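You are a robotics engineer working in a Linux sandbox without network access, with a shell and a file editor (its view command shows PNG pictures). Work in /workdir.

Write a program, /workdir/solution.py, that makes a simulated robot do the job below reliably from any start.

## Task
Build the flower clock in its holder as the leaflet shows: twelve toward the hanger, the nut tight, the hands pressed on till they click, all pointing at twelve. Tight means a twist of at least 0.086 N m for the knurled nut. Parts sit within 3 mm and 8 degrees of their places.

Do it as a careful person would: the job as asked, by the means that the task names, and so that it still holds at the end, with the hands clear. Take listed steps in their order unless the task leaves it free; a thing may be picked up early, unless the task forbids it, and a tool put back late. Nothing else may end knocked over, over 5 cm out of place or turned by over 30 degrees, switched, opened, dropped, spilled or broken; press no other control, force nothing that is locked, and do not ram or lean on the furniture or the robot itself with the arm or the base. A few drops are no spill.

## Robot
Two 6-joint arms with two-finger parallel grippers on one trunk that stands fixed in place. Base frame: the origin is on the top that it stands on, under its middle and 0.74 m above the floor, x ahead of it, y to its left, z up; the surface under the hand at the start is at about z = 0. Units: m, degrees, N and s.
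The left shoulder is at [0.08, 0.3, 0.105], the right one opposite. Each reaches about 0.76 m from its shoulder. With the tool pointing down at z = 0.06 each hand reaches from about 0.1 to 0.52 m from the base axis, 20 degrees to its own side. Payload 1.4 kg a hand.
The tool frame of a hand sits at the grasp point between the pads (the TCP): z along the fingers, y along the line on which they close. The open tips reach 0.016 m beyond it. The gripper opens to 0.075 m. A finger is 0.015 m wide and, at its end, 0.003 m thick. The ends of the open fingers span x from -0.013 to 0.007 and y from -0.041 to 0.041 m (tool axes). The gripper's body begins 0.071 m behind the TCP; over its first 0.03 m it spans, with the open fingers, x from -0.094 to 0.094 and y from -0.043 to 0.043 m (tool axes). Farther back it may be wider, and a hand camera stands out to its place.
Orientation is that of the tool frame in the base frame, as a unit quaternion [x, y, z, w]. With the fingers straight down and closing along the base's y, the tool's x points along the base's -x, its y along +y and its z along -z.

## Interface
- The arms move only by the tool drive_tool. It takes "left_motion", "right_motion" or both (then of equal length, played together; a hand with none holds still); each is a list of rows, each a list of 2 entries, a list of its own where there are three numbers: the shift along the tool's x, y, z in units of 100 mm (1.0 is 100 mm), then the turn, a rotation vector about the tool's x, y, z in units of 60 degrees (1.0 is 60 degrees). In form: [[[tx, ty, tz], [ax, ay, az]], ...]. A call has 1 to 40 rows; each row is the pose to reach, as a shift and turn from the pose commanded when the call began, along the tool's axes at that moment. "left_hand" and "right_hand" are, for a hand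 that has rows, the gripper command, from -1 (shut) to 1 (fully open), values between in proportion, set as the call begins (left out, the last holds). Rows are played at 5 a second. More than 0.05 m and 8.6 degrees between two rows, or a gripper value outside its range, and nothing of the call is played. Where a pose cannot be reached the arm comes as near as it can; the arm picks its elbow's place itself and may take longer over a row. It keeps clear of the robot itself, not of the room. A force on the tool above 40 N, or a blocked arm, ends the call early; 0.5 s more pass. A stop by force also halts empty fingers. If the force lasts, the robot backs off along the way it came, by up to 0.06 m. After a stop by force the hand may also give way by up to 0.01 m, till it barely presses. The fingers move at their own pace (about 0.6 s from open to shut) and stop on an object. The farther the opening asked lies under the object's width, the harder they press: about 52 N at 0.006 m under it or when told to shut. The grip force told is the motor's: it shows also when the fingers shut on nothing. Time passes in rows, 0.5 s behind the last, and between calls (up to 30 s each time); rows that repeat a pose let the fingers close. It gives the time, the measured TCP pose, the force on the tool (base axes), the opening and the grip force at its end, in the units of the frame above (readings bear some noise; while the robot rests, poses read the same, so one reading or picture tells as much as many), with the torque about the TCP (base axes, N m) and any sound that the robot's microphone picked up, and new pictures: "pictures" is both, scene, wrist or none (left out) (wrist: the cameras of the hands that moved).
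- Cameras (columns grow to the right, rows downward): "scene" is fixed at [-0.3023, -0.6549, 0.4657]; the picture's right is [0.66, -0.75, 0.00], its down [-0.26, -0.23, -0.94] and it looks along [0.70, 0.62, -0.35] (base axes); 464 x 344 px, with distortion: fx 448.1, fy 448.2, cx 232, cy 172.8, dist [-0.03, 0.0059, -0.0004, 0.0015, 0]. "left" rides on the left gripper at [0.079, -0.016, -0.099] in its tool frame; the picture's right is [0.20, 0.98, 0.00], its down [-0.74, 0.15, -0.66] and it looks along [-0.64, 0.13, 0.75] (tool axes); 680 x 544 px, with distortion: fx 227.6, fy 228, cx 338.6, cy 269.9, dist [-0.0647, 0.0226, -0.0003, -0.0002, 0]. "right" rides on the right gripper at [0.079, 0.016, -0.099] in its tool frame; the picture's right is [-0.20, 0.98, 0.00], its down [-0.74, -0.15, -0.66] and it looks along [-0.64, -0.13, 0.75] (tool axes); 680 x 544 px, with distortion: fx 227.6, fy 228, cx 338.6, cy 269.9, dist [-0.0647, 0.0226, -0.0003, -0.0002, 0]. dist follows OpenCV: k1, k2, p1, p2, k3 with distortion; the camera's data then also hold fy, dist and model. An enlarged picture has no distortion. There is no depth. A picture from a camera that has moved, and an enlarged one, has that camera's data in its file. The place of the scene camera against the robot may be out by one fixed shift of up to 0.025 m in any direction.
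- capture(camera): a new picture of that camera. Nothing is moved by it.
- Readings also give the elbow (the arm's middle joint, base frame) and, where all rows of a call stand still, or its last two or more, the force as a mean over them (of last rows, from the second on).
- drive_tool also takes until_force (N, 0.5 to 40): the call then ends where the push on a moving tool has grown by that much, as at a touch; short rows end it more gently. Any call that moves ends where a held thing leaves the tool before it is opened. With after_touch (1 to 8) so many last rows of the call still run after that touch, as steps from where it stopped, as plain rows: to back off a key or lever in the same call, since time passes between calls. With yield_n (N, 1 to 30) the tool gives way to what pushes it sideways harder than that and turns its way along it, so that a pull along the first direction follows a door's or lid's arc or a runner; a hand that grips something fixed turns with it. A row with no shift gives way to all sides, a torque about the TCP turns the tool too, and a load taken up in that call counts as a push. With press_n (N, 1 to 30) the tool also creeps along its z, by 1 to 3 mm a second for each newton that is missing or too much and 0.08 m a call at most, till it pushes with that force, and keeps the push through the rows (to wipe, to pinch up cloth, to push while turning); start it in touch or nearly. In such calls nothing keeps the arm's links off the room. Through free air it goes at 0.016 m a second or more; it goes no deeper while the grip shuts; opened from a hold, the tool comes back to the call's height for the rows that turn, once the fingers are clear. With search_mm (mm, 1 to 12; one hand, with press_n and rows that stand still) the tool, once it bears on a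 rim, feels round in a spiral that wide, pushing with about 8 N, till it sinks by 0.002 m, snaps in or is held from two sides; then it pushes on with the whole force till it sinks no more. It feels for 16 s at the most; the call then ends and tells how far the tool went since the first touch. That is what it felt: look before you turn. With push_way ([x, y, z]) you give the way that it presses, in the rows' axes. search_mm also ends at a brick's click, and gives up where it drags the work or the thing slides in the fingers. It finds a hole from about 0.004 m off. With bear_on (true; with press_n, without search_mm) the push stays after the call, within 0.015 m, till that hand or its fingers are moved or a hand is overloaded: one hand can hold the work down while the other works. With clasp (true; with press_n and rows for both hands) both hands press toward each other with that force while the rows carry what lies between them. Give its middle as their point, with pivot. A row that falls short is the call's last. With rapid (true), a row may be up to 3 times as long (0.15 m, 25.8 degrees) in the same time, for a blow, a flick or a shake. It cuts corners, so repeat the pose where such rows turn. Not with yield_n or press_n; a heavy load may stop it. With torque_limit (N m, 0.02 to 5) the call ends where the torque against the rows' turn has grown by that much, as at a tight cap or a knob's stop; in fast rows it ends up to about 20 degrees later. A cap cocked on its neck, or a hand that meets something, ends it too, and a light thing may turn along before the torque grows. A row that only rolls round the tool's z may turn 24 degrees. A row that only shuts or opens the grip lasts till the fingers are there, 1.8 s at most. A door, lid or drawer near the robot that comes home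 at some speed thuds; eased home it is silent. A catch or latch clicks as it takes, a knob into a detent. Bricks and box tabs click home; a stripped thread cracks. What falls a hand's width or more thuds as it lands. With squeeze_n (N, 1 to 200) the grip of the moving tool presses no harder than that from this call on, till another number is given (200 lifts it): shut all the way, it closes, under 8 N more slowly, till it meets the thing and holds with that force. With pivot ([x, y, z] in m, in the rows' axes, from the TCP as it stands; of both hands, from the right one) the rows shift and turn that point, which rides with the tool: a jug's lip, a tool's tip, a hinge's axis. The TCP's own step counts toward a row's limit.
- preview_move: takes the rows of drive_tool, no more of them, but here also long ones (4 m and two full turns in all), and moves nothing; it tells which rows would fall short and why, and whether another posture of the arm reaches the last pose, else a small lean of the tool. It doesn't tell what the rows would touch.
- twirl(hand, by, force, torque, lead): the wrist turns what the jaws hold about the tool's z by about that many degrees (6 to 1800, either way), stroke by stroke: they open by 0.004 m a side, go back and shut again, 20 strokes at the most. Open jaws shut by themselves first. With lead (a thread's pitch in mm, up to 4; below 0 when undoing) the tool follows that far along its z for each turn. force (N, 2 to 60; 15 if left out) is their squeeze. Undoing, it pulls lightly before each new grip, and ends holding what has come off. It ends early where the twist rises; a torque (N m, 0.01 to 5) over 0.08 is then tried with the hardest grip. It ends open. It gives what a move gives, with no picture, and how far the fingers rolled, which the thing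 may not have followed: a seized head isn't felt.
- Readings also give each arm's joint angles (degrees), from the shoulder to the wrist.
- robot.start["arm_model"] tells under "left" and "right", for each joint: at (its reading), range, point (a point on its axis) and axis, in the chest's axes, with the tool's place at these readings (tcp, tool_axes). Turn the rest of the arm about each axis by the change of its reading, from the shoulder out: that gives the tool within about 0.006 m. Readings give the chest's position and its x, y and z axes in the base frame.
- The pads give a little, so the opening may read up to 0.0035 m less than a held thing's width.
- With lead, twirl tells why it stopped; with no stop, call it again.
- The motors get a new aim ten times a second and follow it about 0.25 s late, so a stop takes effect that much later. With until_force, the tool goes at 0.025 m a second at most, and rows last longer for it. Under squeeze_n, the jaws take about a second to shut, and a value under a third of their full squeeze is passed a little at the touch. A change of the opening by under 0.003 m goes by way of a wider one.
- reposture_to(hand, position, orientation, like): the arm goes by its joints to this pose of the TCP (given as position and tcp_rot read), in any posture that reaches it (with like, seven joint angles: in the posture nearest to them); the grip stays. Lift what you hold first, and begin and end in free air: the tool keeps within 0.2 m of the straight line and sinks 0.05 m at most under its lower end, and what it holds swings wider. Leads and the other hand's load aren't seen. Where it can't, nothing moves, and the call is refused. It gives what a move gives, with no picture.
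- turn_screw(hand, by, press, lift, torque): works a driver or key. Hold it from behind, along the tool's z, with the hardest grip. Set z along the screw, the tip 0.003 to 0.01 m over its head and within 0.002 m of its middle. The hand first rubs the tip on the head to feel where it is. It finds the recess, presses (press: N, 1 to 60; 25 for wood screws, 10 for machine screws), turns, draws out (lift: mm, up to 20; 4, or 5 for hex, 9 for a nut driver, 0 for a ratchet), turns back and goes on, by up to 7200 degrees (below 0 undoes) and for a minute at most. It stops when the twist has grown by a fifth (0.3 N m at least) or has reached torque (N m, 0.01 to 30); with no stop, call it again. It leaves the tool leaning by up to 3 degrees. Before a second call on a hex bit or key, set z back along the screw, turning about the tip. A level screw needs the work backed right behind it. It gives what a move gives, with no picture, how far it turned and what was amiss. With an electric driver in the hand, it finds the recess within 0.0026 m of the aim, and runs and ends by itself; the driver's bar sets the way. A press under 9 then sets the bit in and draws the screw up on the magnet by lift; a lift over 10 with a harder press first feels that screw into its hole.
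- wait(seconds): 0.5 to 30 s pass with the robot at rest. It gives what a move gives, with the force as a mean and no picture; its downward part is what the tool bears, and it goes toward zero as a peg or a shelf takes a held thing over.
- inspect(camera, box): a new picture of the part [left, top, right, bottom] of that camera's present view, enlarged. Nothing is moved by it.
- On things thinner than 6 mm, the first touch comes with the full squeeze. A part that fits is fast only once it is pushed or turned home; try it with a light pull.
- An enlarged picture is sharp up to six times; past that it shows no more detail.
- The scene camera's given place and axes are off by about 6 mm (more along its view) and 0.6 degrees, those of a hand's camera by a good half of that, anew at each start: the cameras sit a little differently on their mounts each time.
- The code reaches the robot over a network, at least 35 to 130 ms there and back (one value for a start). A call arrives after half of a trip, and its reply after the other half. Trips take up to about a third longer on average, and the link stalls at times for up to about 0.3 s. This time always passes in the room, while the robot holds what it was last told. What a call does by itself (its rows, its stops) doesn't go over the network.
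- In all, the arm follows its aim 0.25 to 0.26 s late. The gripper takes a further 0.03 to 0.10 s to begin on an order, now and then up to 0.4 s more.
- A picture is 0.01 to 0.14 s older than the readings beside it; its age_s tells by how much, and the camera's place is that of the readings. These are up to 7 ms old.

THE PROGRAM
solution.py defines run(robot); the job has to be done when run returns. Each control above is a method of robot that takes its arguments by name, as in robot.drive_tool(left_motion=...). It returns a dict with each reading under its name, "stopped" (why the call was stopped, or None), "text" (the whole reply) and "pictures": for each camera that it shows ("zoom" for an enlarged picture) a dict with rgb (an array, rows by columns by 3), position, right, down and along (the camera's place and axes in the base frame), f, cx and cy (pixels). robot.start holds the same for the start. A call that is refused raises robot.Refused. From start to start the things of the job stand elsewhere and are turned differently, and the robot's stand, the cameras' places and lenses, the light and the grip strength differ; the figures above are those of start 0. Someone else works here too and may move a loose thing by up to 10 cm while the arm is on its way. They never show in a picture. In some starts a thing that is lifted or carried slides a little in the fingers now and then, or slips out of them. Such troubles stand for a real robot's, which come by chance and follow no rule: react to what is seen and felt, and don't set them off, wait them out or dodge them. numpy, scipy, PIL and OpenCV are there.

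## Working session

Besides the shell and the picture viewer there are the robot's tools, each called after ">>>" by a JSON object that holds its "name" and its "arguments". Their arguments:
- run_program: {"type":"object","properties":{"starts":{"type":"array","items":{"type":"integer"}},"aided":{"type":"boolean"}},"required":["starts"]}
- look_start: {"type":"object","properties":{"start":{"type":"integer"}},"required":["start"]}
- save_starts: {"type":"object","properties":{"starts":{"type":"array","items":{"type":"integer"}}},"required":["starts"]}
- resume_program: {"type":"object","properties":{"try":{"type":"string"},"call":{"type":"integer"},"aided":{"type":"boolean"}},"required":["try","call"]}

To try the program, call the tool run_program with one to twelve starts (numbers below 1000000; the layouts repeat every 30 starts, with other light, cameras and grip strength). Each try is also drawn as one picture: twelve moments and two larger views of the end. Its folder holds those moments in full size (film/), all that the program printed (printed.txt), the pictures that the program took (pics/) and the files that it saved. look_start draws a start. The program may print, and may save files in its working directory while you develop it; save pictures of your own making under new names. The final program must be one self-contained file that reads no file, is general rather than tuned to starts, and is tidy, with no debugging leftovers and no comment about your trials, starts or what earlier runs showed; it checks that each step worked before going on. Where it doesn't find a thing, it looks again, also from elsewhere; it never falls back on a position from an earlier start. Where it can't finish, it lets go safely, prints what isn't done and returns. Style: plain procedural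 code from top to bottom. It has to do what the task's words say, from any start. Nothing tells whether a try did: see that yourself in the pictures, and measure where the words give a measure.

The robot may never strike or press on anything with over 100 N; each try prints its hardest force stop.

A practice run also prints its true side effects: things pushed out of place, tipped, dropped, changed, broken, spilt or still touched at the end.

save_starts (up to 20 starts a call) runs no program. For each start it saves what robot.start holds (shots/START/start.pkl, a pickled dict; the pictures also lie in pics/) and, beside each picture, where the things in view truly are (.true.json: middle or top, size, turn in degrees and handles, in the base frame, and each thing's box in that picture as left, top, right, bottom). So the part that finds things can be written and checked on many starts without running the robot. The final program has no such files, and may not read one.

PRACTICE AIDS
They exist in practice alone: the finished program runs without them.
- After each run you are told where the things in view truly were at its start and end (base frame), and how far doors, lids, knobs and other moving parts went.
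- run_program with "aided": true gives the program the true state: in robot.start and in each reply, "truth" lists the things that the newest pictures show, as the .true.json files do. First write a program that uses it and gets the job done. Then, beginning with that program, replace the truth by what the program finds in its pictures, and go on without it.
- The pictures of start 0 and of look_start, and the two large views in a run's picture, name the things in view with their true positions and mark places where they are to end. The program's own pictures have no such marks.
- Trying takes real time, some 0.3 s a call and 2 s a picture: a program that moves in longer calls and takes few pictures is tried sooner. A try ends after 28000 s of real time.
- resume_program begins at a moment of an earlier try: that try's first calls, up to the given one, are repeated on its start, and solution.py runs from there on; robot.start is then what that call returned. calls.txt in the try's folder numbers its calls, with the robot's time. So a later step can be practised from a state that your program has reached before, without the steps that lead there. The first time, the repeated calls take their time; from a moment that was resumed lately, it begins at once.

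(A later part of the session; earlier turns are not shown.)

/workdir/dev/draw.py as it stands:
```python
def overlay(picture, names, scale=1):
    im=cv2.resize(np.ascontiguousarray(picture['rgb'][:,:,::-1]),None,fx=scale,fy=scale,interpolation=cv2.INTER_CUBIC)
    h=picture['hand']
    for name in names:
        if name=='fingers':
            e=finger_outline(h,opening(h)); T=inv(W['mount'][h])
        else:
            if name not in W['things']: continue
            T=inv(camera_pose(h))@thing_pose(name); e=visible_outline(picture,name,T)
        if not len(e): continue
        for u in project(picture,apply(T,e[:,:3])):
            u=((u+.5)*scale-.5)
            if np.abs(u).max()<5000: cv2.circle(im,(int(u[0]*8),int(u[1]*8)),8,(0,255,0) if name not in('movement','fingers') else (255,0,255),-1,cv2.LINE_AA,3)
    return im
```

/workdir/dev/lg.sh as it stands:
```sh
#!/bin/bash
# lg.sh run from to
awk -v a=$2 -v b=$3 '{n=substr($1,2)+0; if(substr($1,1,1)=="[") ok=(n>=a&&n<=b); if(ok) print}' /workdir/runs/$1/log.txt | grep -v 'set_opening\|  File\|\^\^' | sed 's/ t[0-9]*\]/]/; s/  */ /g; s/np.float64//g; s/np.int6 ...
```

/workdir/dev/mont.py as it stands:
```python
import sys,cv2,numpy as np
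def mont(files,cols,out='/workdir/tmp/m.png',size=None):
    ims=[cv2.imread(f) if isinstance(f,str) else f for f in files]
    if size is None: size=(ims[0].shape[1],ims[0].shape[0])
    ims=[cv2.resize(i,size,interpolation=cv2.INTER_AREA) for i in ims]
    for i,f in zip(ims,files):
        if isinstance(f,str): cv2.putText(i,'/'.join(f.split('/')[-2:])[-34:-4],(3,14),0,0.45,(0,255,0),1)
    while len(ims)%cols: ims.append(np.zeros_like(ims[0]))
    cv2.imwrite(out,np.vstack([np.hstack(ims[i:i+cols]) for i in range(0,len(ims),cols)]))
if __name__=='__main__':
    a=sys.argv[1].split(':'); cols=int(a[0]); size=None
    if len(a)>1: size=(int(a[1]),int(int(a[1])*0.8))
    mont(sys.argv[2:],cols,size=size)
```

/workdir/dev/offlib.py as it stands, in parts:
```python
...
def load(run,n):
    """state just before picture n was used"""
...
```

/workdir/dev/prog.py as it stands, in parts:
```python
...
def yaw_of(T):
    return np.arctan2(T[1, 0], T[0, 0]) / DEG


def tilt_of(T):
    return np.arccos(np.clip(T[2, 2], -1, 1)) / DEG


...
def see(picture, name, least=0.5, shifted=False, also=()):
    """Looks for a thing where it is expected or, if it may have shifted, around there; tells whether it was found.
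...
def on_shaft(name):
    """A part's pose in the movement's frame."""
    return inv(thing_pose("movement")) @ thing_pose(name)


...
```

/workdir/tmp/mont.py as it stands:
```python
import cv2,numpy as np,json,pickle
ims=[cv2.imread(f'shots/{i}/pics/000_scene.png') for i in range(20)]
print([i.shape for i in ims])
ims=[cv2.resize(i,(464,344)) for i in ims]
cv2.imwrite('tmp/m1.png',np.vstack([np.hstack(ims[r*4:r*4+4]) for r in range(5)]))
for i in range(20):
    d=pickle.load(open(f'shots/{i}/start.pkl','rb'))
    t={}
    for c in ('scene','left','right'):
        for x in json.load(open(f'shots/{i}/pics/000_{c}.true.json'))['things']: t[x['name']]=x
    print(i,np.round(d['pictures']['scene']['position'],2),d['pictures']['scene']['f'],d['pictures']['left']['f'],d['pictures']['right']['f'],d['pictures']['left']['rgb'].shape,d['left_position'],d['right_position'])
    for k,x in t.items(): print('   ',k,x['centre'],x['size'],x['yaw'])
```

>>> {"name": "run_program", "arguments": {"starts": [155,185,159,189,121,131,137,133,130,136,152,126], "aided": true}}

```text
start 155: the program ran to its end; ended at 1126 s after 782 calls; force stops 0; side effects: none; picture: runs/023_start155/film.png
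truly, at the start (base frame, m): steel hanger middle [0.351, 0.586, 0.021], turned -120.0 degrees; rubber gasket middle [0.447, 0.531, 0.021], turned -120.0 degrees; dial spacer middle [0.171, -0.044, 0.004], turned -156.0 degrees; flowered dial middle [0.294, 0.474, 0.064], turned -120.0 degrees; brass washer middle [0.376, 0.02, 0.021], turned -85.0 degrees; knurled nut middle [0.317, 0.015, 0.024], turned -85.0 degrees; hour hand middle [0.35, -0.037, 0.023], turned -85.0 degrees; minute hand middle [0.362, -0.096, 0.023], turned -85.0 degrees; second hand middle [0.368, -0.156, 0.023], turned -85.0 degrees; dial board middle [0.35, 0.5, 0.034], turned -120.0 degrees; hands board middle [0.384, -0.064, 0.012], turned -85.0 degrees; cd spindle middle [0.625, -0.43, 0.043], turned 90.0 degrees; clock movement middle [0.355, 0.19, 0.067], turned -90.0 degrees; clock holder middle [0.355, 0.19, 0.024], turned -90.0 degrees
truly, at the end (base frame, m): flowered dial middle [0.355, 0.19, 0.068], turned -89.0 degrees; brass washer middle [0.355, 0.19, 0.07], turned 12.0 degrees; knurled nut middle [0.355, 0.19, 0.074], turned -50.0 degrees; hour hand middle [0.369, 0.19, 0.082], turned -90.0 degrees; minute hand middle [0.376, 0.189, 0.088], turned -93.0 degrees; second hand middle [0.377, 0.19, 0.093], turned -92.0 degrees; dial board middle [0.35, 0.5, 0.034], turned -120.0 degrees; clock movement middle [0.355, 0.19, 0.067], turned -90.0 degrees; clock holder middle [0.355, 0.19, 0.024], turned -90.0 degrees
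spac@189 nut@372 tight@505 Stopped: the minute hand has shifted. Not done: all hands at twelve.

start 185: the program ran to its end; ended at 1104 s after 711 calls; force stops 0; side effects: none; picture: runs/023_start185/film.png
truly, at the start (base frame, m): steel hanger middle [0.351, 0.586, 0.021], turned -120.0 degrees; rubber gasket middle [0.447, 0.531, 0.021], turned -120.0 degrees; dial spacer middle [0.171, -0.044, 0.004], turned -156.0 degrees; flowered dial middle [0.294, 0.474, 0.064], turned -120.0 degrees; knurled nut middle [0.317, 0.015, 0.024], turned -85.0 degrees; hour hand middle [0.35, -0.037, 0.023], turned -85.0 degrees; minute hand middle [0.362, -0.096, 0.023], turned -85.0 degrees; second hand middle [0.368, -0.156, 0.023], turned -85.0 degrees; dial board middle [0.35, 0.5, 0.034], turned -120.0 degrees; hands board middle [0.384, -0.064, 0.012], turned -85.0 degrees; cd spindle middle [0.625, -0.43, 0.043], turned 90.0 degrees; clock movement middle [0.355, 0.19, 0.067], turned -90.0 degrees; clock holder middle [0.355, 0.19, 0.024], turned -90.0 degrees
truly, at the end (base frame, m): flowered dial middle [0.354, 0.19, 0.068], turned -89.0 degrees; brass washer middle [0.354, 0.19, 0.07], turned 0.0 degrees; knurled nut middle [0.355, 0.19, 0.074], turned -67.0 degrees; hour hand middle [0.368, 0.19, 0.082], turned -90.0 degrees; minute hand middle [0.375, 0.19, 0.088], turned -90.0 degrees; second hand middle [0.377, 0.19, 0.093], turned -90.0 degrees; dial board middle [0.35, 0.5, 0.034], turned -120.0 degrees; clock movement middle [0.355, 0.19, 0.067], turned -90.0 degrees; clock holder middle [0.355, 0.19, 0.024], turned -90.0 degrees
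spac@172 nut@339 tight@484 Stopped: the minute hand has shifted. Not done: all hands at twelve.

start 159: the program ran to its end; ended at 1096 s after 748 calls; force stops 0; side effects: none; picture: runs/023_start159/film.png
truly, at the start (base frame, m): steel hanger middle [0.261, 0.586, 0.021], turned -81.0 degrees; rubber gasket middle [0.37, 0.604, 0.021], turned -81.0 degrees; dial spacer middle [0.124, -0.038, 0.004], turned 149.0 degrees; flowered dial middle [0.287, 0.463, 0.064], turned -81.0 degrees; brass washer middle [0.371, -0.042, 0.021], turned -88.0 degrees; knurled nut middle [0.311, -0.044, 0.024], turned -88.0 degrees; hour hand middle [0.342, -0.098, 0.023], turned -88.0 degrees; minute hand middle [0.351, -0.157, 0.023], turned -88.0 degrees; second hand middle [0.355, -0.217, 0.023], turned -88.0 degrees; clock movement middle [0.355, 0.19, 0.067], turned -90.0 degrees; clock holder middle [0.355, 0.19, 0.024], turned -90.0 degrees; clock leaflet middle [0.604, 0.249, 0.133], turned -93.0 degrees; hands board middle [0.375, -0.127, 0.012], turned -88.0 degrees; dial board middle [0.313, 0.518, 0.034], turned -81.0 degrees; cd spindle middle [0.625, -0.43, 0.043], turned 90.0 degrees
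truly, at the end (base frame, m): flowered dial middle [0.355, 0.191, 0.068], turned -88.0 degrees; brass washer middle [0.355, 0.191, 0.07], turned -50.0 degrees; knurled nut middle [0.355, 0.19, 0.074], turned -63.0 degrees; hour hand middle [0.368, 0.191, 0.082], turned -89.0 degrees; minute hand middle [0.375, 0.191, 0.088], turned -89.0 degrees; second hand middle [0.377, 0.19, 0.093], turned -90.0 degrees; dial board middle [0.313, 0.518, 0.034], turned -81.0 degrees; clock holder middle [0.355, 0.19, 0.024], turned -90.0 degrees; hands board middle [0.375, -0.126, 0.012], turned -88.0 degrees
spac@186 nut@361 tight@502 Stopped: the minute hand has shifted. Not done: all hands at twelve.

start 189: the program ran to its end; ended at 1077 s after 748 calls; force stops 0; side effects: none; picture: runs/023_start189/film.png
truly, at the start (base frame, m): steel hanger middle [0.261, 0.586, 0.021], turned -81.0 degrees; rubber gasket middle [0.37, 0.604, 0.021], turned -81.0 degrees; dial spacer middle [0.124, -0.038, 0.004], turned 149.0 degrees; flowered dial middle [0.287, 0.463, 0.064], turned -81.0 degrees; brass washer middle [0.371, -0.042, 0.021], turned -88.0 degrees; hour hand middle [0.342, -0.098, 0.023], turned -88.0 degrees; minute hand middle [0.351, -0.157, 0.023], turned -88.0 degrees; second hand middle [0.355, -0.217, 0.023], turned -88.0 degrees; clock movement middle [0.355, 0.19, 0.067], turned -90.0 degrees; clock holder middle [0.355, 0.19, 0.024], turned -90.0 degrees; clock leaflet middle [0.604, 0.249, 0.133], turned -93.0 degrees; hands board middle [0.375, -0.127, 0.012], turned -88.0 degrees; dial board middle [0.313, 0.518, 0.034], turned -81.0 degrees; cd spindle middle [0.625, -0.43, 0.043], turned 90.0 degrees
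truly, at the end (base frame, m): flowered dial middle [0.354, 0.19, 0.068], turned -91.0 degrees; brass washer middle [0.354, 0.19, 0.07], turned -61.0 degrees; knurled nut middle [0.355, 0.19, 0.074], turned -63.0 degrees; hour hand middle [0.368, 0.19, 0.082], turned -91.0 degrees; minute hand middle [0.375, 0.189, 0.088], turned -92.0 degrees; second hand middle [0.377, 0.189, 0.093], turned -91.0 degrees; dial board middle [0.313, 0.518, 0.034], turned -81.0 degrees; clock movement middle [0.355, 0.19, 0.067], turned -90.0 degrees; clock holder middle [0.355, 0.19, 0.024], turned -90.0 degrees; hands board middle [0.375, -0.126, 0.012], turned -88.0 degrees
spac@191 nut@375 tight@494 Stopped: the minute hand has shifted. Not done: all hands at twelve.

start 121: the program ran to its end; ended at 1007 s after 735 calls; force stops 0; side effects: none; picture: runs/023_start121/film.png
truly, at the start (base frame, m): steel hanger middle [0.316, 0.408, 0.021], turned -117.0 degrees; rubber gasket middle [0.415, 0.358, 0.021], turned -117.0 degrees; dial spacer middle [0.47, -0.253, 0.012], turned -29.0 degrees; flowered dial middle [0.265, 0.293, 0.064], turned -117.0 degrees; brass washer middle [0.399, -0.175, 0.021], turned -90.0 degrees; knurled nut middle [0.339, -0.175, 0.024], turned -90.0 degrees; hour hand middle [0.368, -0.23, 0.023], turned -90.0 degrees; minute hand middle [0.376, -0.29, 0.023], turned -90.0 degrees; second hand middle [0.377, -0.35, 0.023], turned -90.0 degrees; hands board middle [0.4, -0.26, 0.012], turned -90.0 degrees; dial board middle [0.319, 0.322, 0.034], turned -117.0 degrees; clock holder middle [0.355, -0.01, 0.024], turned -90.0 degrees; clock leaflet middle [0.634, -0.022, 0.133], turned -90.0 degrees; cork block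 middle [0.615, 0.61, 0.018], turned -102.0 degrees; cd spindle middle [0.625, -0.63, 0.043], turned 90.0 degrees
truly, at the end (base frame, m): flowered dial middle [0.354, -0.011, 0.068], turned -89.0 degrees; brass washer middle [0.354, -0.011, 0.07], turned -61.0 degrees; knurled nut middle [0.355, -0.01, 0.074], turned -83.0 degrees; hour hand middle [0.368, -0.01, 0.082], turned -88.0 degrees; minute hand middle [0.375, -0.01, 0.088], turned -90.0 degrees; second hand middle [0.377, -0.01, 0.093], turned -89.0 degrees; dial board middle [0.319, 0.322, 0.034], turned -117.0 degrees; hands board middle [0.4, -0.26, 0.012], turned -90.0 degrees
Trying again: the dial spacer is not where it was.
spac@193 Trying again: the brass washer needs another grip.
nut@387 tight@535 Stopped: the minute hand has shifted. Not done: all hands at twelve.

start 131: the program ran to its end; ended at 1095 s after 743 calls; force stops 0; side effects: none; picture: runs/023_start131/film.png
truly, at the start (base frame, m): steel hanger middle [0.256, 0.412, 0.021], turned -69.0 degrees; rubber gasket middle [0.36, 0.451, 0.021], turned -69.0 degrees; dial spacer middle [0.157, 0.09, 0.004], turned -120.0 degrees; flowered dial middle [0.306, 0.297, 0.064], turned -69.0 degrees; brass washer middle [0.332, -0.124, 0.021], turned -91.0 degrees; knurled nut middle [0.272, -0.123, 0.024], turned -91.0 degrees; hour hand middle [0.299, -0.179, 0.023], turned -91.0 degrees; minute hand middle [0.305, -0.239, 0.023], turned -91.0 degrees; second hand middle [0.306, -0.299, 0.023], turned -91.0 degrees; dial board middle [0.321, 0.356, 0.034], turned -69.0 degrees; hands board middle [0.33, -0.209, 0.012], turned -91.0 degrees; clock movement middle [0.355, 0.09, 0.067], turned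 -90.0 degrees; clock holder middle [0.355, 0.09, 0.024], turned -90.0 degrees; cd spindle middle [0.625, -0.53, 0.043], turned 90.0 degrees; clock leaflet middle [0.616, -0.002, 0.133], turned -85.0 degrees
truly, at the end (base frame, m): flowered dial middle [0.356, 0.091, 0.068], turned -89.0 degrees; brass washer middle [0.355, 0.091, 0.07], turned -67.0 degrees; knurled nut middle [0.356, 0.091, 0.074], turned -87.0 degrees; hour hand middle [0.369, 0.091, 0.082], turned -90.0 degrees; minute hand middle [0.376, 0.091, 0.088], turned -89.0 degrees; second hand middle [0.378, 0.091, 0.093], turned -89.0 degrees; dial board middle [0.321, 0.356, 0.034], turned -69.0 degrees; hands board middle [0.331, -0.209, 0.012], turned -91.0 degrees; clock movement middle [0.356, 0.091, 0.067], turned -90.0 degrees
spac@165 nut@396 tight@530 ALL SIT [1.0, 0.0, 1.0, 1.0]

start 137: the program ran to its end; ended at 1099 s after 762 calls; force stops 0; side effects: none; picture: runs/023_start137/film.png
truly, at the start (base frame, m): steel hanger middle [0.327, 0.473, 0.021], turned -82.0 degrees; rubber gasket middle [0.437, 0.488, 0.021], turned -82.0 degrees; dial spacer middle [0.343, -0.183, 0.012], turned -26.0 degrees; flowered dial middle [0.349, 0.35, 0.064], turned -82.0 degrees; brass washer middle [0.326, -0.141, 0.021], turned -82.0 degrees; knurled nut middle [0.266, -0.15, 0.024], turned -82.0 degrees; hour hand middle [0.303, -0.2, 0.023], turned -82.0 degrees; minute hand middle [0.318, -0.259, 0.023], turned -82.0 degrees; second hand middle [0.328, -0.318, 0.023], turned -82.0 degrees; hands board middle [0.338, -0.225, 0.012], turned -82.0 degrees; dial board middle [0.377, 0.404, 0.034], turned -82.0 degrees; clock movement middle [0.355, 0.09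, 0.067], turned -90.0 degrees; clock holder middle [0.355, 0.09, 0.024], turned -90.0 degrees; cd spindle middle [0.625, -0.53, 0.043], turned 90.0 degrees; clock leaflet middle [0.636, -0.024, 0.133], turned -91.0 degrees
truly, at the end (base frame, m): flowered dial middle [0.355, 0.091, 0.068], turned -89.0 degrees; brass washer middle [0.355, 0.091, 0.07], turned -63.0 degrees; knurled nut middle [0.355, 0.09, 0.074], turned -61.0 degrees; hour hand middle [0.368, 0.091, 0.082], turned -89.0 degrees; minute hand middle [0.375, 0.09, 0.088], turned -90.0 degrees; second hand middle [0.377, 0.091, 0.093], turned -90.0 degrees; dial board middle [0.377, 0.404, 0.034], turned -82.0 degrees; hands board middle [0.338, -0.225, 0.012], turned -82.0 degrees; clock movement middle [0.355, 0.09, 0.067], turned -90.0 degrees; clock holder middle [0.355, 0.09, 0.024], turned -90.0 degrees
Trying again: the dial spacer has slid too far in the fingers.
spac@217 nut@408 tight@551 ALL SIT [1.0, 1.0, 0.0, 0.0]

start 133: the program ran to its end; ended at 970 s after 669 calls; force stops 0; side effects: none; picture: runs/023_start133/film.png
truly, at the start (base frame, m): steel hanger middle [0.27, 0.397, 0.021], turned -111.0 degrees; rubber gasket middle [0.374, 0.358, 0.021], turned -111.0 degrees; dial spacer middle [0.427, 0.112, 0.004], turned 17.0 degrees; flowered dial middle [0.231, 0.278, 0.064], turned -111.0 degrees; brass washer middle [0.332, -0.134, 0.021], turned -102.0 degrees; knurled nut middle [0.273, -0.121, 0.024], turned -102.0 degrees; hour hand middle [0.289, -0.181, 0.023], turned -102.0 degrees; minute hand middle [0.284, -0.241, 0.023], turned -102.0 degrees; second hand middle [0.272, -0.3, 0.023], turned -102.0 degrees; dial board middle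 [0.282, 0.313, 0.034], turned -111.0 degrees; hands board middle [0.314, -0.217, 0.012], turned -102.0 degrees; clock movement middle [0.305, 0.04, 0.067], turned -90.0 degrees; clock holder middle [0.305, 0.04, 0.024], turned -90.0 degrees; clock leaflet middle [0.583, 0.032, 0.133], turned -89.0 degrees; cd spindle middle [0.575, -0.58, 0.043], turned 90.0 degrees; cork block middle [0.565, 0.66, 0.018], turned -102.0 degrees
truly, at the end (base frame, m): flowered dial middle [0.305, 0.04, 0.068], turned -89.0 degrees; brass washer middle [0.305, 0.04, 0.07], turned -75.0 degrees; knurled nut middle [0.305, 0.04, 0.074], turned -107.0 degrees; hour hand middle [0.318, 0.04, 0.082], turned -89.0 degrees; minute hand middle [0.325, 0.04, 0.088], turned -89.0 degrees; second hand middle [0.327, 0.04, 0.093], turned -89.0 degrees; dial board middle [0.282, 0.314, 0.034], turned -111.0 degrees; hands board middle [0.314, -0.216, 0.012], turned -102.0 degrees; cd spindle middle [0.575, -0.58, 0.043], turned 90.0 degrees; cork block middle [0.565, 0.66, 0.018], turned -102.0 degrees
spac@187 nut@371 tight@489 ALL SIT [1.0, 1.0, 1.0, 1.0]

start 130: the program ran to its end; ended at 993 s after 698 calls; force stops 0; side effects: none; picture: runs/023_start130/film.png
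truly, at the start (base frame, m): steel hanger middle [0.301, 0.351, 0.021], turned -91.0 degrees; rubber gasket middle [0.412, 0.35, 0.021], turned -91.0 degrees; dial spacer middle [0.222, -0.068, 0.004], turned 39.0 degrees; flowered dial middle [0.306, 0.226, 0.064], turned -91.0 degrees; brass washer middle [0.335, -0.208, 0.021], turned -114.0 degrees; knurled nut middle [0.28, -0.183, 0.024], turned -114.0 degrees; hour hand middle [0.284, -0.245, 0.023], turned -114.0 degrees; minute hand middle [0.266, -0.303, 0.023], turned -114.0 degrees; second hand middle [0.243, -0.358, 0.023], turned -114.0 degrees; dial board middle [0.341, 0.276, 0.034], turned -91.0 degrees; hands board middle [0.301, -0.285, 0.012], turned -114.0 degrees; clock movement middle [0.305, 0.04, 0.067], turned -90.0 degrees; clock holder middle [0.305, 0.04, 0.024], turned -90.0 degrees; clock leaflet middle [0.57, 0.051, 0.133], turned -89.0 degrees; cd spindle middle [0.575, -0.58, 0.043], turned 90.0 degrees; cork block middle [0.565, 0.66, 0.018], turned -102.0 degrees
truly, at the end (base frame, m): flowered dial middle [0.304, 0.04, 0.068], turned -91.0 degrees; brass washer middle [0.304, 0.04, 0.07], turned -92.0 degrees; knurled nut middle [0.305, 0.04, 0.074], turned -99.0 degrees; hour hand middle [0.318, 0.04, 0.082], turned -90.0 degrees; minute hand middle [0.325, 0.039, 0.088], turned -91.0 degrees; second hand middle [0.327, 0.039, 0.093], turned -90.0 degrees; hands board middle [0.301, -0.286, 0.012], turned -114.0 degrees; dial board middle [0.341, 0.276, 0.034], turned -91.0 degrees; cd spindle middle [0.575, -0.58, 0.043], turned 90.0 degrees; cork block middle [0.565, 0.66, 0.018], turned -102.0 degrees
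spac@190 nut@368 tight@497 ALL SIT [-1.0, 0.0, -1.0, 0.0]

start 136: the program ran to its end; ended at 1006 s after 738 calls; force stops 0; side effects: none; picture: runs/023_start136/film.png
truly, at the start (base frame, m): steel hanger middle [0.226, 0.46, 0.021], turned -55.0 degrees; rubber gasket middle [0.317, 0.523, 0.021], turned -55.0 degrees; dial spacer middle [0.274, -0.211, 0.012], turned 148.0 degrees; flowered dial middle [0.303, 0.361, 0.064], turned -55.0 degrees; brass washer middle [0.305, -0.066, 0.021], turned -90.0 degrees; hour hand middle [0.274, -0.122, 0.023], turned -90.0 degrees; minute hand middle [0.282, -0.182, 0.023], turned -90.0 degrees; second hand middle [0.284, -0.242, 0.023], turned -90.0 degrees; dial board middle [0.303, 0.422, 0.034], turned -55.0 degrees; hands board middle [0.306, -0.151, 0.012], turned -90.0 degrees; clock movement middle [0.305, 0.09, 0.067], turned -90.0 degrees; clock holder middle [0.305, 0.09, 0.024], turned -90.0 degrees; cd spindle middle [0.575, -0.53, 0.043], turned 90.0 degrees; clock leaflet middle [0.565, 0.0, 0.133], turned -88.0 degrees
truly, at the end (base frame, m): flowered dial middle [0.305, 0.09, 0.068], turned -91.0 degrees; brass washer middle [0.305, 0.09, 0.07], turned -121.0 degrees; knurled nut middle [0.305, 0.09, 0.074], turned -87.0 degrees; hour hand middle [0.318, 0.09, 0.082], turned -91.0 degrees; minute hand middle [0.325, 0.09, 0.088], turned -91.0 degrees; second hand middle [0.327, 0.09, 0.093], turned -91.0 degrees; dial board middle [0.302, 0.422, 0.034], turned -55.0 degrees; hands board middle [0.307, -0.151, 0.012], turned -90.0 degrees; clock movement middle [0.305, 0.09, 0.067], turned -90.0 degrees; cd spindle middle [0.575, -0.53, 0.043], turned 90.0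 degrees; clock holder middle [0.305, 0.09, 0.024], turned -90.0 degrees
spac@190 nut@426 tight@543 ALL SIT [-1.0, -1.0, -1.0, -1.0]

start 152: the program ran to its end; ended at 1125 s after 746 calls; force stops 0; side effects: none; picture: runs/023_start152/film.png
truly, at the start (base frame, m): steel hanger middle [0.329, 0.452, 0.021], turned -120.0 degrees; rubber gasket middle [0.425, 0.396, 0.021], turned -120.0 degrees; flowered dial middle [0.271, 0.341, 0.064], turned -120.0 degrees; brass washer middle [0.368, -0.203, 0.021], turned -111.0 degrees; knurled nut middle [0.312, -0.182, 0.024], turned -111.0 degrees; hour hand middle [0.32, -0.243, 0.023], turned -111.0 degrees; minute hand middle [0.305, -0.302, 0.023], turned -111.0 degrees; second hand middle [0.285, -0.359, 0.023], turned -111.0 degrees; hands board middle [0.338, -0.283, 0.012], turned -111.0 degrees; dial board middle [0.327, 0.366, 0.034], turned -120.0 degrees; clock movement middle [0.355, 0.04, 0.067], turned -90.0 degrees; clock holder middle [0.355, 0.04, 0.024], turned -90.0 degrees; clock leaflet middle [0.608, 0.001, 0.133], turned -93.0 degrees; cd spindle middle [0.625, -0.58, 0.043], turned 90.0 degrees; cork block middle [0.615, 0.66, 0.018], turned -102.0 degrees
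truly, at the end (base frame, m): flowered dial middle [0.354, 0.041, 0.068], turned -91.0 degrees; brass washer middle [0.354, 0.041, 0.07], turned -99.0 degrees; knurled nut middle [0.355, 0.041, 0.074], turned -115.0 degrees; hour hand middle [0.368, 0.041, 0.082], turned -90.0 degrees; minute hand middle [0.375, 0.04, 0.088], turned -91.0 degrees; second hand middle [0.377, 0.04, 0.093], turned -91.0 degrees; dial board middle [0.326, 0.364, 0.034], turned -120.0 degrees; hands board middle [0.338, -0.283, 0.012], turned -111.0 degrees
spac@192 nut@373 tight@514 Trying again: the hour hand has slid too far in the fingers.
ALL SIT [-1.0, 0.0, -1.0, -1.0]

start 126: the program ran to its end; ended at 1077 s after 709 calls; force stops 0; side effects: none; picture: runs/023_start126/film.png
truly, at the start (base frame, m): steel hanger middle [0.303, 0.427, 0.021], turned -102.0 degrees; rubber gasket middle [0.412, 0.405, 0.021], turned -102.0 degrees; dial spacer middle [0.375, -0.145, 0.012], turned 137.0 degrees; flowered dial middle [0.284, 0.303, 0.064], turned -102.0 degrees; brass washer middle [0.279, -0.182, 0.021], turned -79.0 degrees; knurled nut middle [0.22, -0.194, 0.024], turned -79.0 degrees; hour hand middle [0.258, -0.242, 0.023], turned -79.0 degrees; minute hand middle [0.277, -0.3, 0.023], turned -79.0 degrees; second hand middle [0.289, -0.358, 0.023], turned -79.0 degrees; dial board middle [0.328, 0.345, 0.034], turned -102.0 degrees; hands board middle [0.295, -0.266, 0.012], turned -79.0 degrees; clock movement middle [0.305, 0.04, 0.067], turned -90.0 degrees; clock holder middle [0.305, 0.04, 0.024], turned -90.0 degrees; clock leaflet middle [0.562, -0.046, 0.133], turned -85.0 degrees; cd spindle middle [0.575, -0.58, 0.043],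 turned 90.0 degrees; cork block middle [0.565, 0.66, 0.018], turned -102.0 degrees
truly, at the end (base frame, m): flowered dial middle [0.305, 0.04, 0.068], turned -89.0 degrees; brass washer middle [0.305, 0.04, 0.07], turned -66.0 degrees; knurled nut middle [0.305, 0.04, 0.074], turned -50.0 degrees; hour hand middle [0.318, 0.041, 0.082], turned -89.0 degrees; minute hand middle [0.325, 0.041, 0.088], turned -88.0 degrees; second hand middle [0.327, 0.041, 0.093], turned -89.0 degrees; dial board middle [0.328, 0.345, 0.034], turned -102.0 degrees; hands board middle [0.295, -0.266, 0.012], turned -79.0 degrees; cd spindle middle [0.575, -0.58, 0.043], turned 90.0 degrees
spac@180 nut@350 tight@486 ALL SIT [1.0, 1.0, 2.0, 1.0]
```

```bash
cd /workdir; for s in 155 185 159 189 121 131; do echo "== $s"; grep -n "" runs/023_start$s/log.txt | awk -F: '{ $1=""; print }' | sed -n '/STEP second hand/,$p' | grep -v TRUTH | cut -c1-150 | head -9; grep "STEP minute" runs/023_start$s/log.txt | cut -c1-120; done
```

```text
== 155
 [773 t1103] STEP second hand xyz[ 0.01  0.09 90.77] yaw-1.4 tilt0.2 ' snap'
 [774 t1103]   pic 774 l x5.0 hour+97
 [774 t1103] study left hour hand (1 calls) -> True  
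 [775 t1103]   pic 775 l x4.3 minu+77/83/97/67
 [775 t1103] study left minute hand (1 calls) -> True  
 [775 t1103] UNFINISHED the minute hand has shifted
 [779 t1119] travel left (4 calls) ->   
 [782 t1126] travel right (3 calls) ->   
 [782 t1126] END
[667 t954] STEP minute hand xyz[ 0.03  0.03 85.24] yaw-2.6 tilt0.1 ' snap pop snap'
== 185
 [703 t1079] STEP second hand xyz[ 0.02 -0.01 90.11] yaw-0.3 tilt0.1 ' snap'
 [704 t1079]   pic 704 l x4.7 hour+97/97/97/73
 [704 t1079] study left hour hand (1 calls) -> True  
 [705 t1079]   pic 705 l x4.1 minu+57/85/93
 [705 t1079] study left minute hand (1 calls) -> True  
 [705 t1079] UNFINISHED the minute hand has shifted
 [708 t1096] travel left (3 calls) ->   
 [711 t1104] travel right (3 calls) ->   
 [711 t1104] END
[611 t959] STEP minute hand xyz[ 0.02  0.07 85.17] yaw-0.2 tilt0.1 ' snap'
== 159
 [740 t1082] STEP second hand xyz[ 0.03 -0.01 90.17] yaw-0.2 tilt0.2 ' snap'
 [741 t1082]   pic 741 l x4.7 hour+100
 [741 t1082] study left hour hand (1 calls) -> True  
 [742 t1082]   pic 742 l x4.0 minu+67/71/91
 [742 t1082] study left minute hand (1 calls) -> True  
 [742 t1082] UNFINISHED the minute hand has shifted
 [745 t1089] travel left (3 calls) ->   
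 [748 t1096] travel right (3 calls) ->   
 [748 t1096] END
[656 t971] STEP minute hand xyz[ 0.05  0.01 85.36] yaw0.6 tilt0.1 ' snap'
== 189
 [740 t1063] STEP second hand xyz[ 0.02 -0.01 90.14] yaw-1.5 tilt0.1 ' snap'
 [741 t1063]   pic 741 l x4.8 hour+100
 [741 t1063] study left hour hand (1 calls) -> True  
 [742 t1063]   pic 742 l x4.1 minu+79/79/87
 [742 t1063] study left minute hand (1 calls) -> True  
 [742 t1063] UNFINISHED the minute hand has shifted
 [745 t1070] travel left (3 calls) ->   
 [748 t1077] travel right (3 calls) ->   
 [748 t1077] END
[646 t925] STEP minute hand xyz[ 0.03 -0.03 85.19] yaw-1.7 tilt0.1 ' snap'
== 121
 [726 t992] STEP second hand xyz[ 0.18  0.98 91.4 ] yaw0.5 tilt3.1 ' snap'
 [727 t992]   pic 727 r x4.8 hour+89
 [727 t992] study right hour hand (1 calls) -> True  
 [728 t992]   pic 728 r x4.2 minu+76/78/85
 [728 t992] study right minute hand (1 calls) -> True  
 [728 t992] UNFINISHED the minute hand has shifted
 [731 t1000] travel left (3 calls) ->   
 [735 t1007] travel right (4 calls) ->   
 [735 t1007] END
[661 t899] STEP minute hand xyz[ 0.12  0.42 86.02] yaw-0.1 tilt1.6 ' snap'
== 131
 [733 t1077] STEP second hand xyz[-0.02  0.63 91.62] yaw0.2 tilt0.8 ' snap'
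 [734 t1077]   pic 734 r x4.8 hour+11/97
 [734 t1077] study right hour hand (1 calls) -> True  
 [735 t1077]   pic 735 r x4.2 minu+41/64/64/36
 [735 t1077] study right minute hand (1 calls) -> True  
 [736 t1077]   pic 736 r x4.0 seco+90
 [736 t1077] study right second hand (1 calls) -> True  
 [739 t1086] travel left (3 calls) ->   
 [743 t1095] travel right (4 calls) ->   
[645 t912] STEP minute hand xyz[ 0.08  0.38 86.06] yaw0.8 tilt1.5 ' snap'
```

```bash
cd /workdir; rm -f tmp/m.png; python3 dev/mont.py 3:600 runs/023_start155/v0775.jpg runs/023_start185/v0705.jpg runs/023_start159/v0742.jpg runs/023_start189/v0742.jpg runs/023_start121/v0728.jpg runs/023_start131/v0735.jpg; cd dev; python3 - <<'E'
from offlib import *
for run,n in (('023_start155',775),('023_start185',705),('023_start159',742),('023_start189',742),('023_start121',728)):
    p=load(run,n); name='minute hand'; T0=on_shaft(name); see(p,'movement'); ok=see(p,name,shifted=True); T=on_shaft(name)
    print(run,ok,T0[:3,3]*1000,'->',T[:3,3]*1000,f'yaw{yaw_of(T):.1f} tilt{tilt_of(T):.1f}')
E
```

```text
023_start155 True [ 0.03  0.13 85.53] -> [-0.1   0.02 80.76] yaw-3.6 tilt1.5
023_start185 True [-0.01  0.14 85.34] -> [-0.44  0.26 79.55] yaw0.3 tilt6.3
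023_start159 True [ 0.01  0.1  85.59] -> [-0.28 -0.   81.42] yaw0.7 tilt6.4
023_start189 True [-0.02 -0.02 85.44] -> [-0.26 -0.11 81.29] yaw-1.4 tilt6.5
023_start121 True [-0.07  0.49 85.93] -> [-0.22  0.76 82.2 ] yaw-0.3 tilt7.4
```

View /workdir/tmp/m.png

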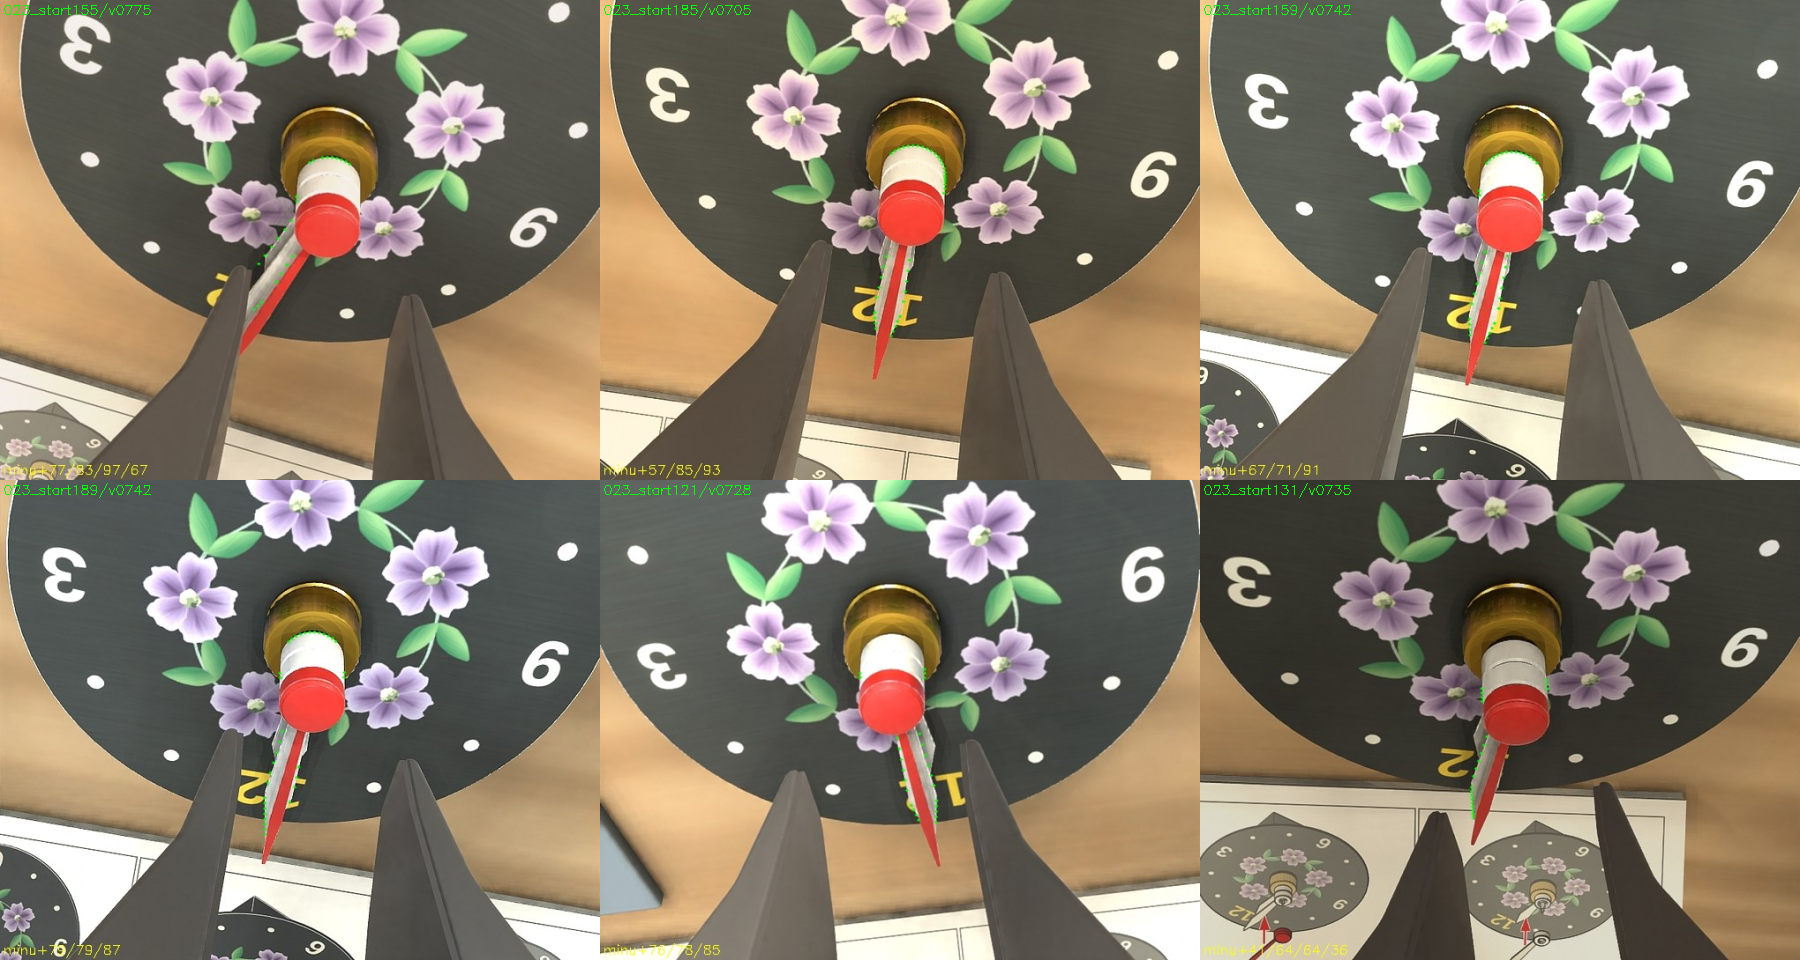

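```bash
cd /workdir; grep -h "RETRY\|PRESS_AGAIN\|PUSHED\|pop" runs/023_*/log.txt /dev/null -H | sed 's/runs.023_start//; s/.log.txt//' | cut -c1-150; echo; bash dev/lg.sh 023_start155 640 668 170 | grep -v "pic "
```

```text
121:[139 t148] RETRY the dial spacer is not where it was
121:[337 t388] RETRY the brass washer needs another grip
137:[161 t192] RETRY the dial spacer has slid too far in the fingers
152:[547 t850] RETRY the hour hand has slid too far in the fingers
155:[637 t920] CALL drive_tool ['heard: pop']
155:[641 t923] PRESS_AGAIN minute hand xyz[ 0.05 -0.08 86.7 ] yaw-1.3 tilt5.6
155:[667 t954] PUSHED  snap pop snap True xyz[ 0.03  0.03 85.24] yaw-2.6 tilt0.1
155:[667 t954] STEP minute hand xyz[ 0.03  0.03 85.24] yaw-2.6 tilt0.1 ' snap pop snap'

[641] study L minute hand -> True 
[641] let_go L minute hand -> xyz[ 0.05 -0.08 86.7 ] yaw-1.3 tilt5.6 
[641] TRUTH minute hand: c[376. 189. 87.] z[0.082, 0.092] yaw-91.0 tilt6 
[641] PRESS_AGAIN minute hand xyz[ 0.05 -0.08 86.7 ] yaw-1.3 tilt5.6
[641] TRUTH minute hand: c[376. 189. 87.] z[0.082, 0.092] yaw-91.0 tilt6 
[641] choose_top_grip minute hand -> L lean10 yaw0 worth1.19 
[644] travel R -> 
[647] travel L -> 
[649] study L minute hand -> True 
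[650] move L -> miss[-0.7 -1.16 -1.49] rot[ 0.11 0.23 -0.11] 
[652] study L minute hand -> True 
[653] move L -> miss[-0.99 0.7 -2.31] rot[-0.06 0.31 0.42] 
[654] study L minute hand -> True 
[657] trim L -> True miss[-0.01 -0.29 -0.55] 
[657] close_in L minute hand -> True miss[-0.01 -0.29 -0.55] 
[660] study L minute hand -> True 
[661] CALL drive_tool ['heard: snap']
[662] sink L -> False dz4.6 lag[-0.01 1.76 -0.12 0.09 -0.01 -0.02] minu xyz[ 0.31 -0.26 84.61] yaw-2.5 tilt2.7 inhand[ 0.31 0.31 18.67] spin-1 w10.9
[665] move L -> miss[-1.36 0.8 -1.03] rot[-0.11 0.34 -0. ] 
[665] lift L -> 
[667] study L minute hand -> True 
[667] let_go L minute hand -> xyz[ 0.03 0.03 85.24] yaw-2.6 tilt0.1 
[667] TRUTH minute hand: c[376. 189. 88.] z[0.085, 0.09] yaw-93.0 tilt0 
[667] PUSHED snap pop snap True xyz[ 0.03 0.03 85.24] yaw-2.6 tilt0.1
[667] TRUTH minute hand: c[376. 189. 88.] z[0.085, 0.09] yaw-93.0 tilt0 
[667] STEP minute hand xyz[ 0.03 0.03 85.24] yaw-2.6 tilt0.1 ' snap pop snap'
[667] TRUTH minute hand: c[376. 189. 88.] z[0.085, 0.09] yaw-93.0 tilt0 
[667] choose_top_grip second hand -> L lean30 yaw-12 worth-0.65 
[667] choose_top_grip second hand -> R lean10 yaw0 worth1.19 
```

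```bash
cd /workdir; n=$(grep "RETRY" runs/023_start152/log.txt | head -1 | sed 's/^\[\([0-9]*\).*/\1/'); bash dev/lg.sh 023_start152 515 $n 150 | grep -v "pic .* x1.0" | grep -v "^\[[0-9]*\] pic" | head -40; echo; n=$(grep "RETRY" runs/023_start137/log.txt | head -1 | sed 's/^\[\([0-9]*\).*/\1/'); bash dev/lg.sh 023_start137 $((n-42)) $n 150 | grep -v "^\[[0-9]*\] pic" | head -30
```

```text
[517] travel L -> 
[520] travel R -> 
[522] study R hour hand -> True 
[523] move R -> miss[-1.04 -1.17 -1.3 ] rot[ 0.57 0.31 -0.08] 
[525] study R hour hand -> True 
[526] move R -> miss[-0.3 -0.38 -1.49] rot[ 0.22 0.36 -0.22] 
[527] study R hour hand -> True 
[527] trim R -> True miss[-0.44 -0.38 -0.51] 
[527] close_in R hour hand -> True miss[-0.44 -0.38 -0.51] 
[530] study R hour hand -> True 
[531] move R -> miss[-1.33 -0.65 0.54] rot[ 0.26 0.17 -0.04] hour xyz[ -46.27 -282.64 39.79] yaw-20.9 tilt0.4 inhand[ 1.22 0.18 18.26] spin-1 w11.2
[531] lift R -> hour xyz[ -46.27 -282.64 39.79] yaw-20.9 tilt0.4 inhand[ 1.22 0.18 18.26] spin-1 w11.2
[535] travel R -> hour xyz[ -2.35 0.79 106.57] yaw-0.8 tilt2.8 inhand[ 1.22 0.18 18.26] spin-1 w10.7
[537] study_shaft hour hand -> True hour xyz[ -2.04 2.75 108.23] yaw68.4 tilt2.9 inhand[ 0.11 0.16 17.61] spin69 w10.7
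[537] choose_top_grip hour hand -> R lean20 yaw0 worth0.94 hour xyz[ -2.04 2.75 108.23] yaw68.4 tilt2.9 inhand[ 0.11 0.16 17.61] spin69 w10.7
[537] choose_top_grip hour hand -> R lean20 yaw0 worth0.94 hour xyz[ -2.04 2.75 108.23] yaw68.4 tilt2.9 inhand[ 0.11 0.16 17.61] spin69 w10.7
[537] choose_top_grip hour hand -> R lean20 yaw0 worth0.94 hour xyz[ -2.04 2.75 108.23] yaw68.4 tilt2.9 inhand[ 0.11 0.16 17.61] spin69 w10.7
[537] choose_top_grip hour hand -> R lean20 yaw0 worth0.94 hour xyz[ -2.04 2.75 108.23] yaw68.4 tilt2.9 inhand[ 0.11 0.16 17.61] spin69 w10.7
[537] choose_top_grip hour hand -> R lean20 yaw0 worth0.94 hour xyz[ -2.04 2.75 108.23] yaw68.4 tilt2.9 inhand[ 0.11 0.16 17.61] spin69 w10.7
[537] free_spot R hour hand -> [220. -79.26] yaw60 hour xyz[ -2.04 2.75 108.23] yaw68.4 tilt2.9 inhand[ 0.11 0.16 17.61] spin69 w10.7
[541] travel R -> hour xyz[-136.65 -124.75 19.78] yaw60.4 tilt0.9 inhand[ 0.11 0.16 17.61] spin69 w10.7
[543] move R -> miss[-0.76 -1.34 -2.37] rot[ 0.5 0.12 -0.17] hour xyz[-133.92 -122.13 2.23] yaw60.2 tilt0.4 inhand[ 0.11 0.17 17.61] spin69 w10.7
[544] sink R -> False dz5.0 lag[ 0.06 1.41 -0.19 0.17 0.01 0.06] hour xyz[-133.9 -122.64 1.64] yaw60.2 tilt0.4 inhand[ 0.11 0.17 17.61] spin69 w10.7
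[547] move R -> miss[-0.83 -2.62 -1.47] rot[ 0.1 -0.02 -0.01] 
[547] lift R -> 
[547] set_down R hour hand (10 calls) -> 
[547] RETRY the hour hand has slid too far in the fingers
[547] choose_top_grip hour hand -> R lean20 yaw0 worth0.94 
[547] choose_top_grip hour hand -> R lean10 yaw0 worth1.20 

[119] study_shaft gasket -> True gask xyz[-0.54 -0.18 77.56] yaw-44.5 tilt1.9 inhand[-1.18 0.7 15.88] spin-15 w22.5
[120] move L -> miss[ 0.25 0.57 -0.01] rot[ 0.16 -0.04 0.52] gask xyz[ 0.25 0.51 62. ] yaw-45.5 tilt0.1 inhand[-1.18 0.7 15.88] spin-15 w22.5
[121] study_shaft gasket -> True gask xyz[ 0.13 0.07 62.01] yaw-45.5 tilt0.1 inhand[-1.2 0.71 15.9 ] spin-15 w22.5
[124] sink L -> False dz3.0 lag[-0.08 1.57 -0.04 0.1 -0.11 0.04] gask xyz[ 0.24 -0.1 61.18] yaw-45.6 tilt0.2 inhand[-1.2 0.71 15.9 ] spin-15 w22.5
[127] move L -> miss[ 0.24 -1.03 -2.51] rot[ 0.06 0.22 -0.02] 
[127] lift L -> 
[129] study L gasket -> True 
[129] let_go L gasket -> xyz[ 0.03 -0.04 57.1 ] yaw-45.6 tilt0.2 
[129] TRUTH gasket: c[355. 90. 58.] z[0.057, 0.06] yaw-137.0 tilt0 
[129] STEP gasket xyz[ 0.03 -0.04 57.1 ] yaw-45.6 tilt0.2 ''
[129] TRUTH gasket: c[355. 90. 58.] z[0.057, 0.06] yaw-137.0 tilt0 
[129] choose_top_grip spacer -> R lean20 yaw45 worth0.99 
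[129] choose_top_grip spacer -> R lean10 yaw-15 worth1.17 
[132] travel L -> 
[135] travel R -> 
[137] study R spacer -> True 
[138] move R -> miss[ 0.1 -2.33 -0.8 ] rot[-0.02 0.33 0.05] 
[140] study R spacer -> True 
[141] move R -> miss[ 0.78 0.67 -0.6 ] rot[0.17 0.26 0.15] 
[142] study R spacer -> True 
[143] trim R -> True miss[0.42 0.31 0.3 ] 
[143] close_in R spacer -> True miss[0.42 0.31 0.3 ] 
[146] study R spacer -> True 
[147] move R -> miss[-0.53 -0.43 -0.2 ] rot[-0.12 0.31 -0.08] spac xyz[ -12.42 -275.03 27.26] yaw-0.6 tilt0.6 inhand[ 0.99 0.11 20.41] spin-45 w37.5
[147] lift R -> spac xyz[ -12.42 -275.03 27.26] yaw-0.6 tilt0.6 inhand[ 0.99 0.11 20.41] spin-45 w37.5
[147] choose_top_grip spacer -> L lean10 yaw-45 worth1.20 spac xyz[ -12.42 -275.03 27.26] yaw-0.6 tilt0.6 inhand[ 0.99 0.11 20.41] spin-45 w37.5
[147] free_spot R spacer -> [190. 133.83] yaw0 spac xyz[ -12.42 -275.03 27.26] yaw-0.6 tilt0.6 inhand[ 0.99 0.11 20.41] spin-45 w37.5
[152] travel R -> spac xyz[-177.1 44.65 28.76] yaw-0.2 tilt0.4 inhand[ 0.99 0.11 20.41] spin-45 w37.5
[154] move R -> miss[ 1.39 -1.29 -1.53] rot[0.33 0.15 0.21] spac xyz[-173.68 40.44 3.29] yaw-1.1 tilt0.2 inhand[ 1. 0.11 20.4 ] spin-44 w37.5
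[158] sink R -> False dz2.8 lag[-0.06 1.66 0.1 -0.14 0.11 -0.01] spac xyz[-174.75 39.72 -0.36] yaw-1.0 tilt0.8 inhand[ 1. 0.11 20.4 ] spin-44 w37.5
```

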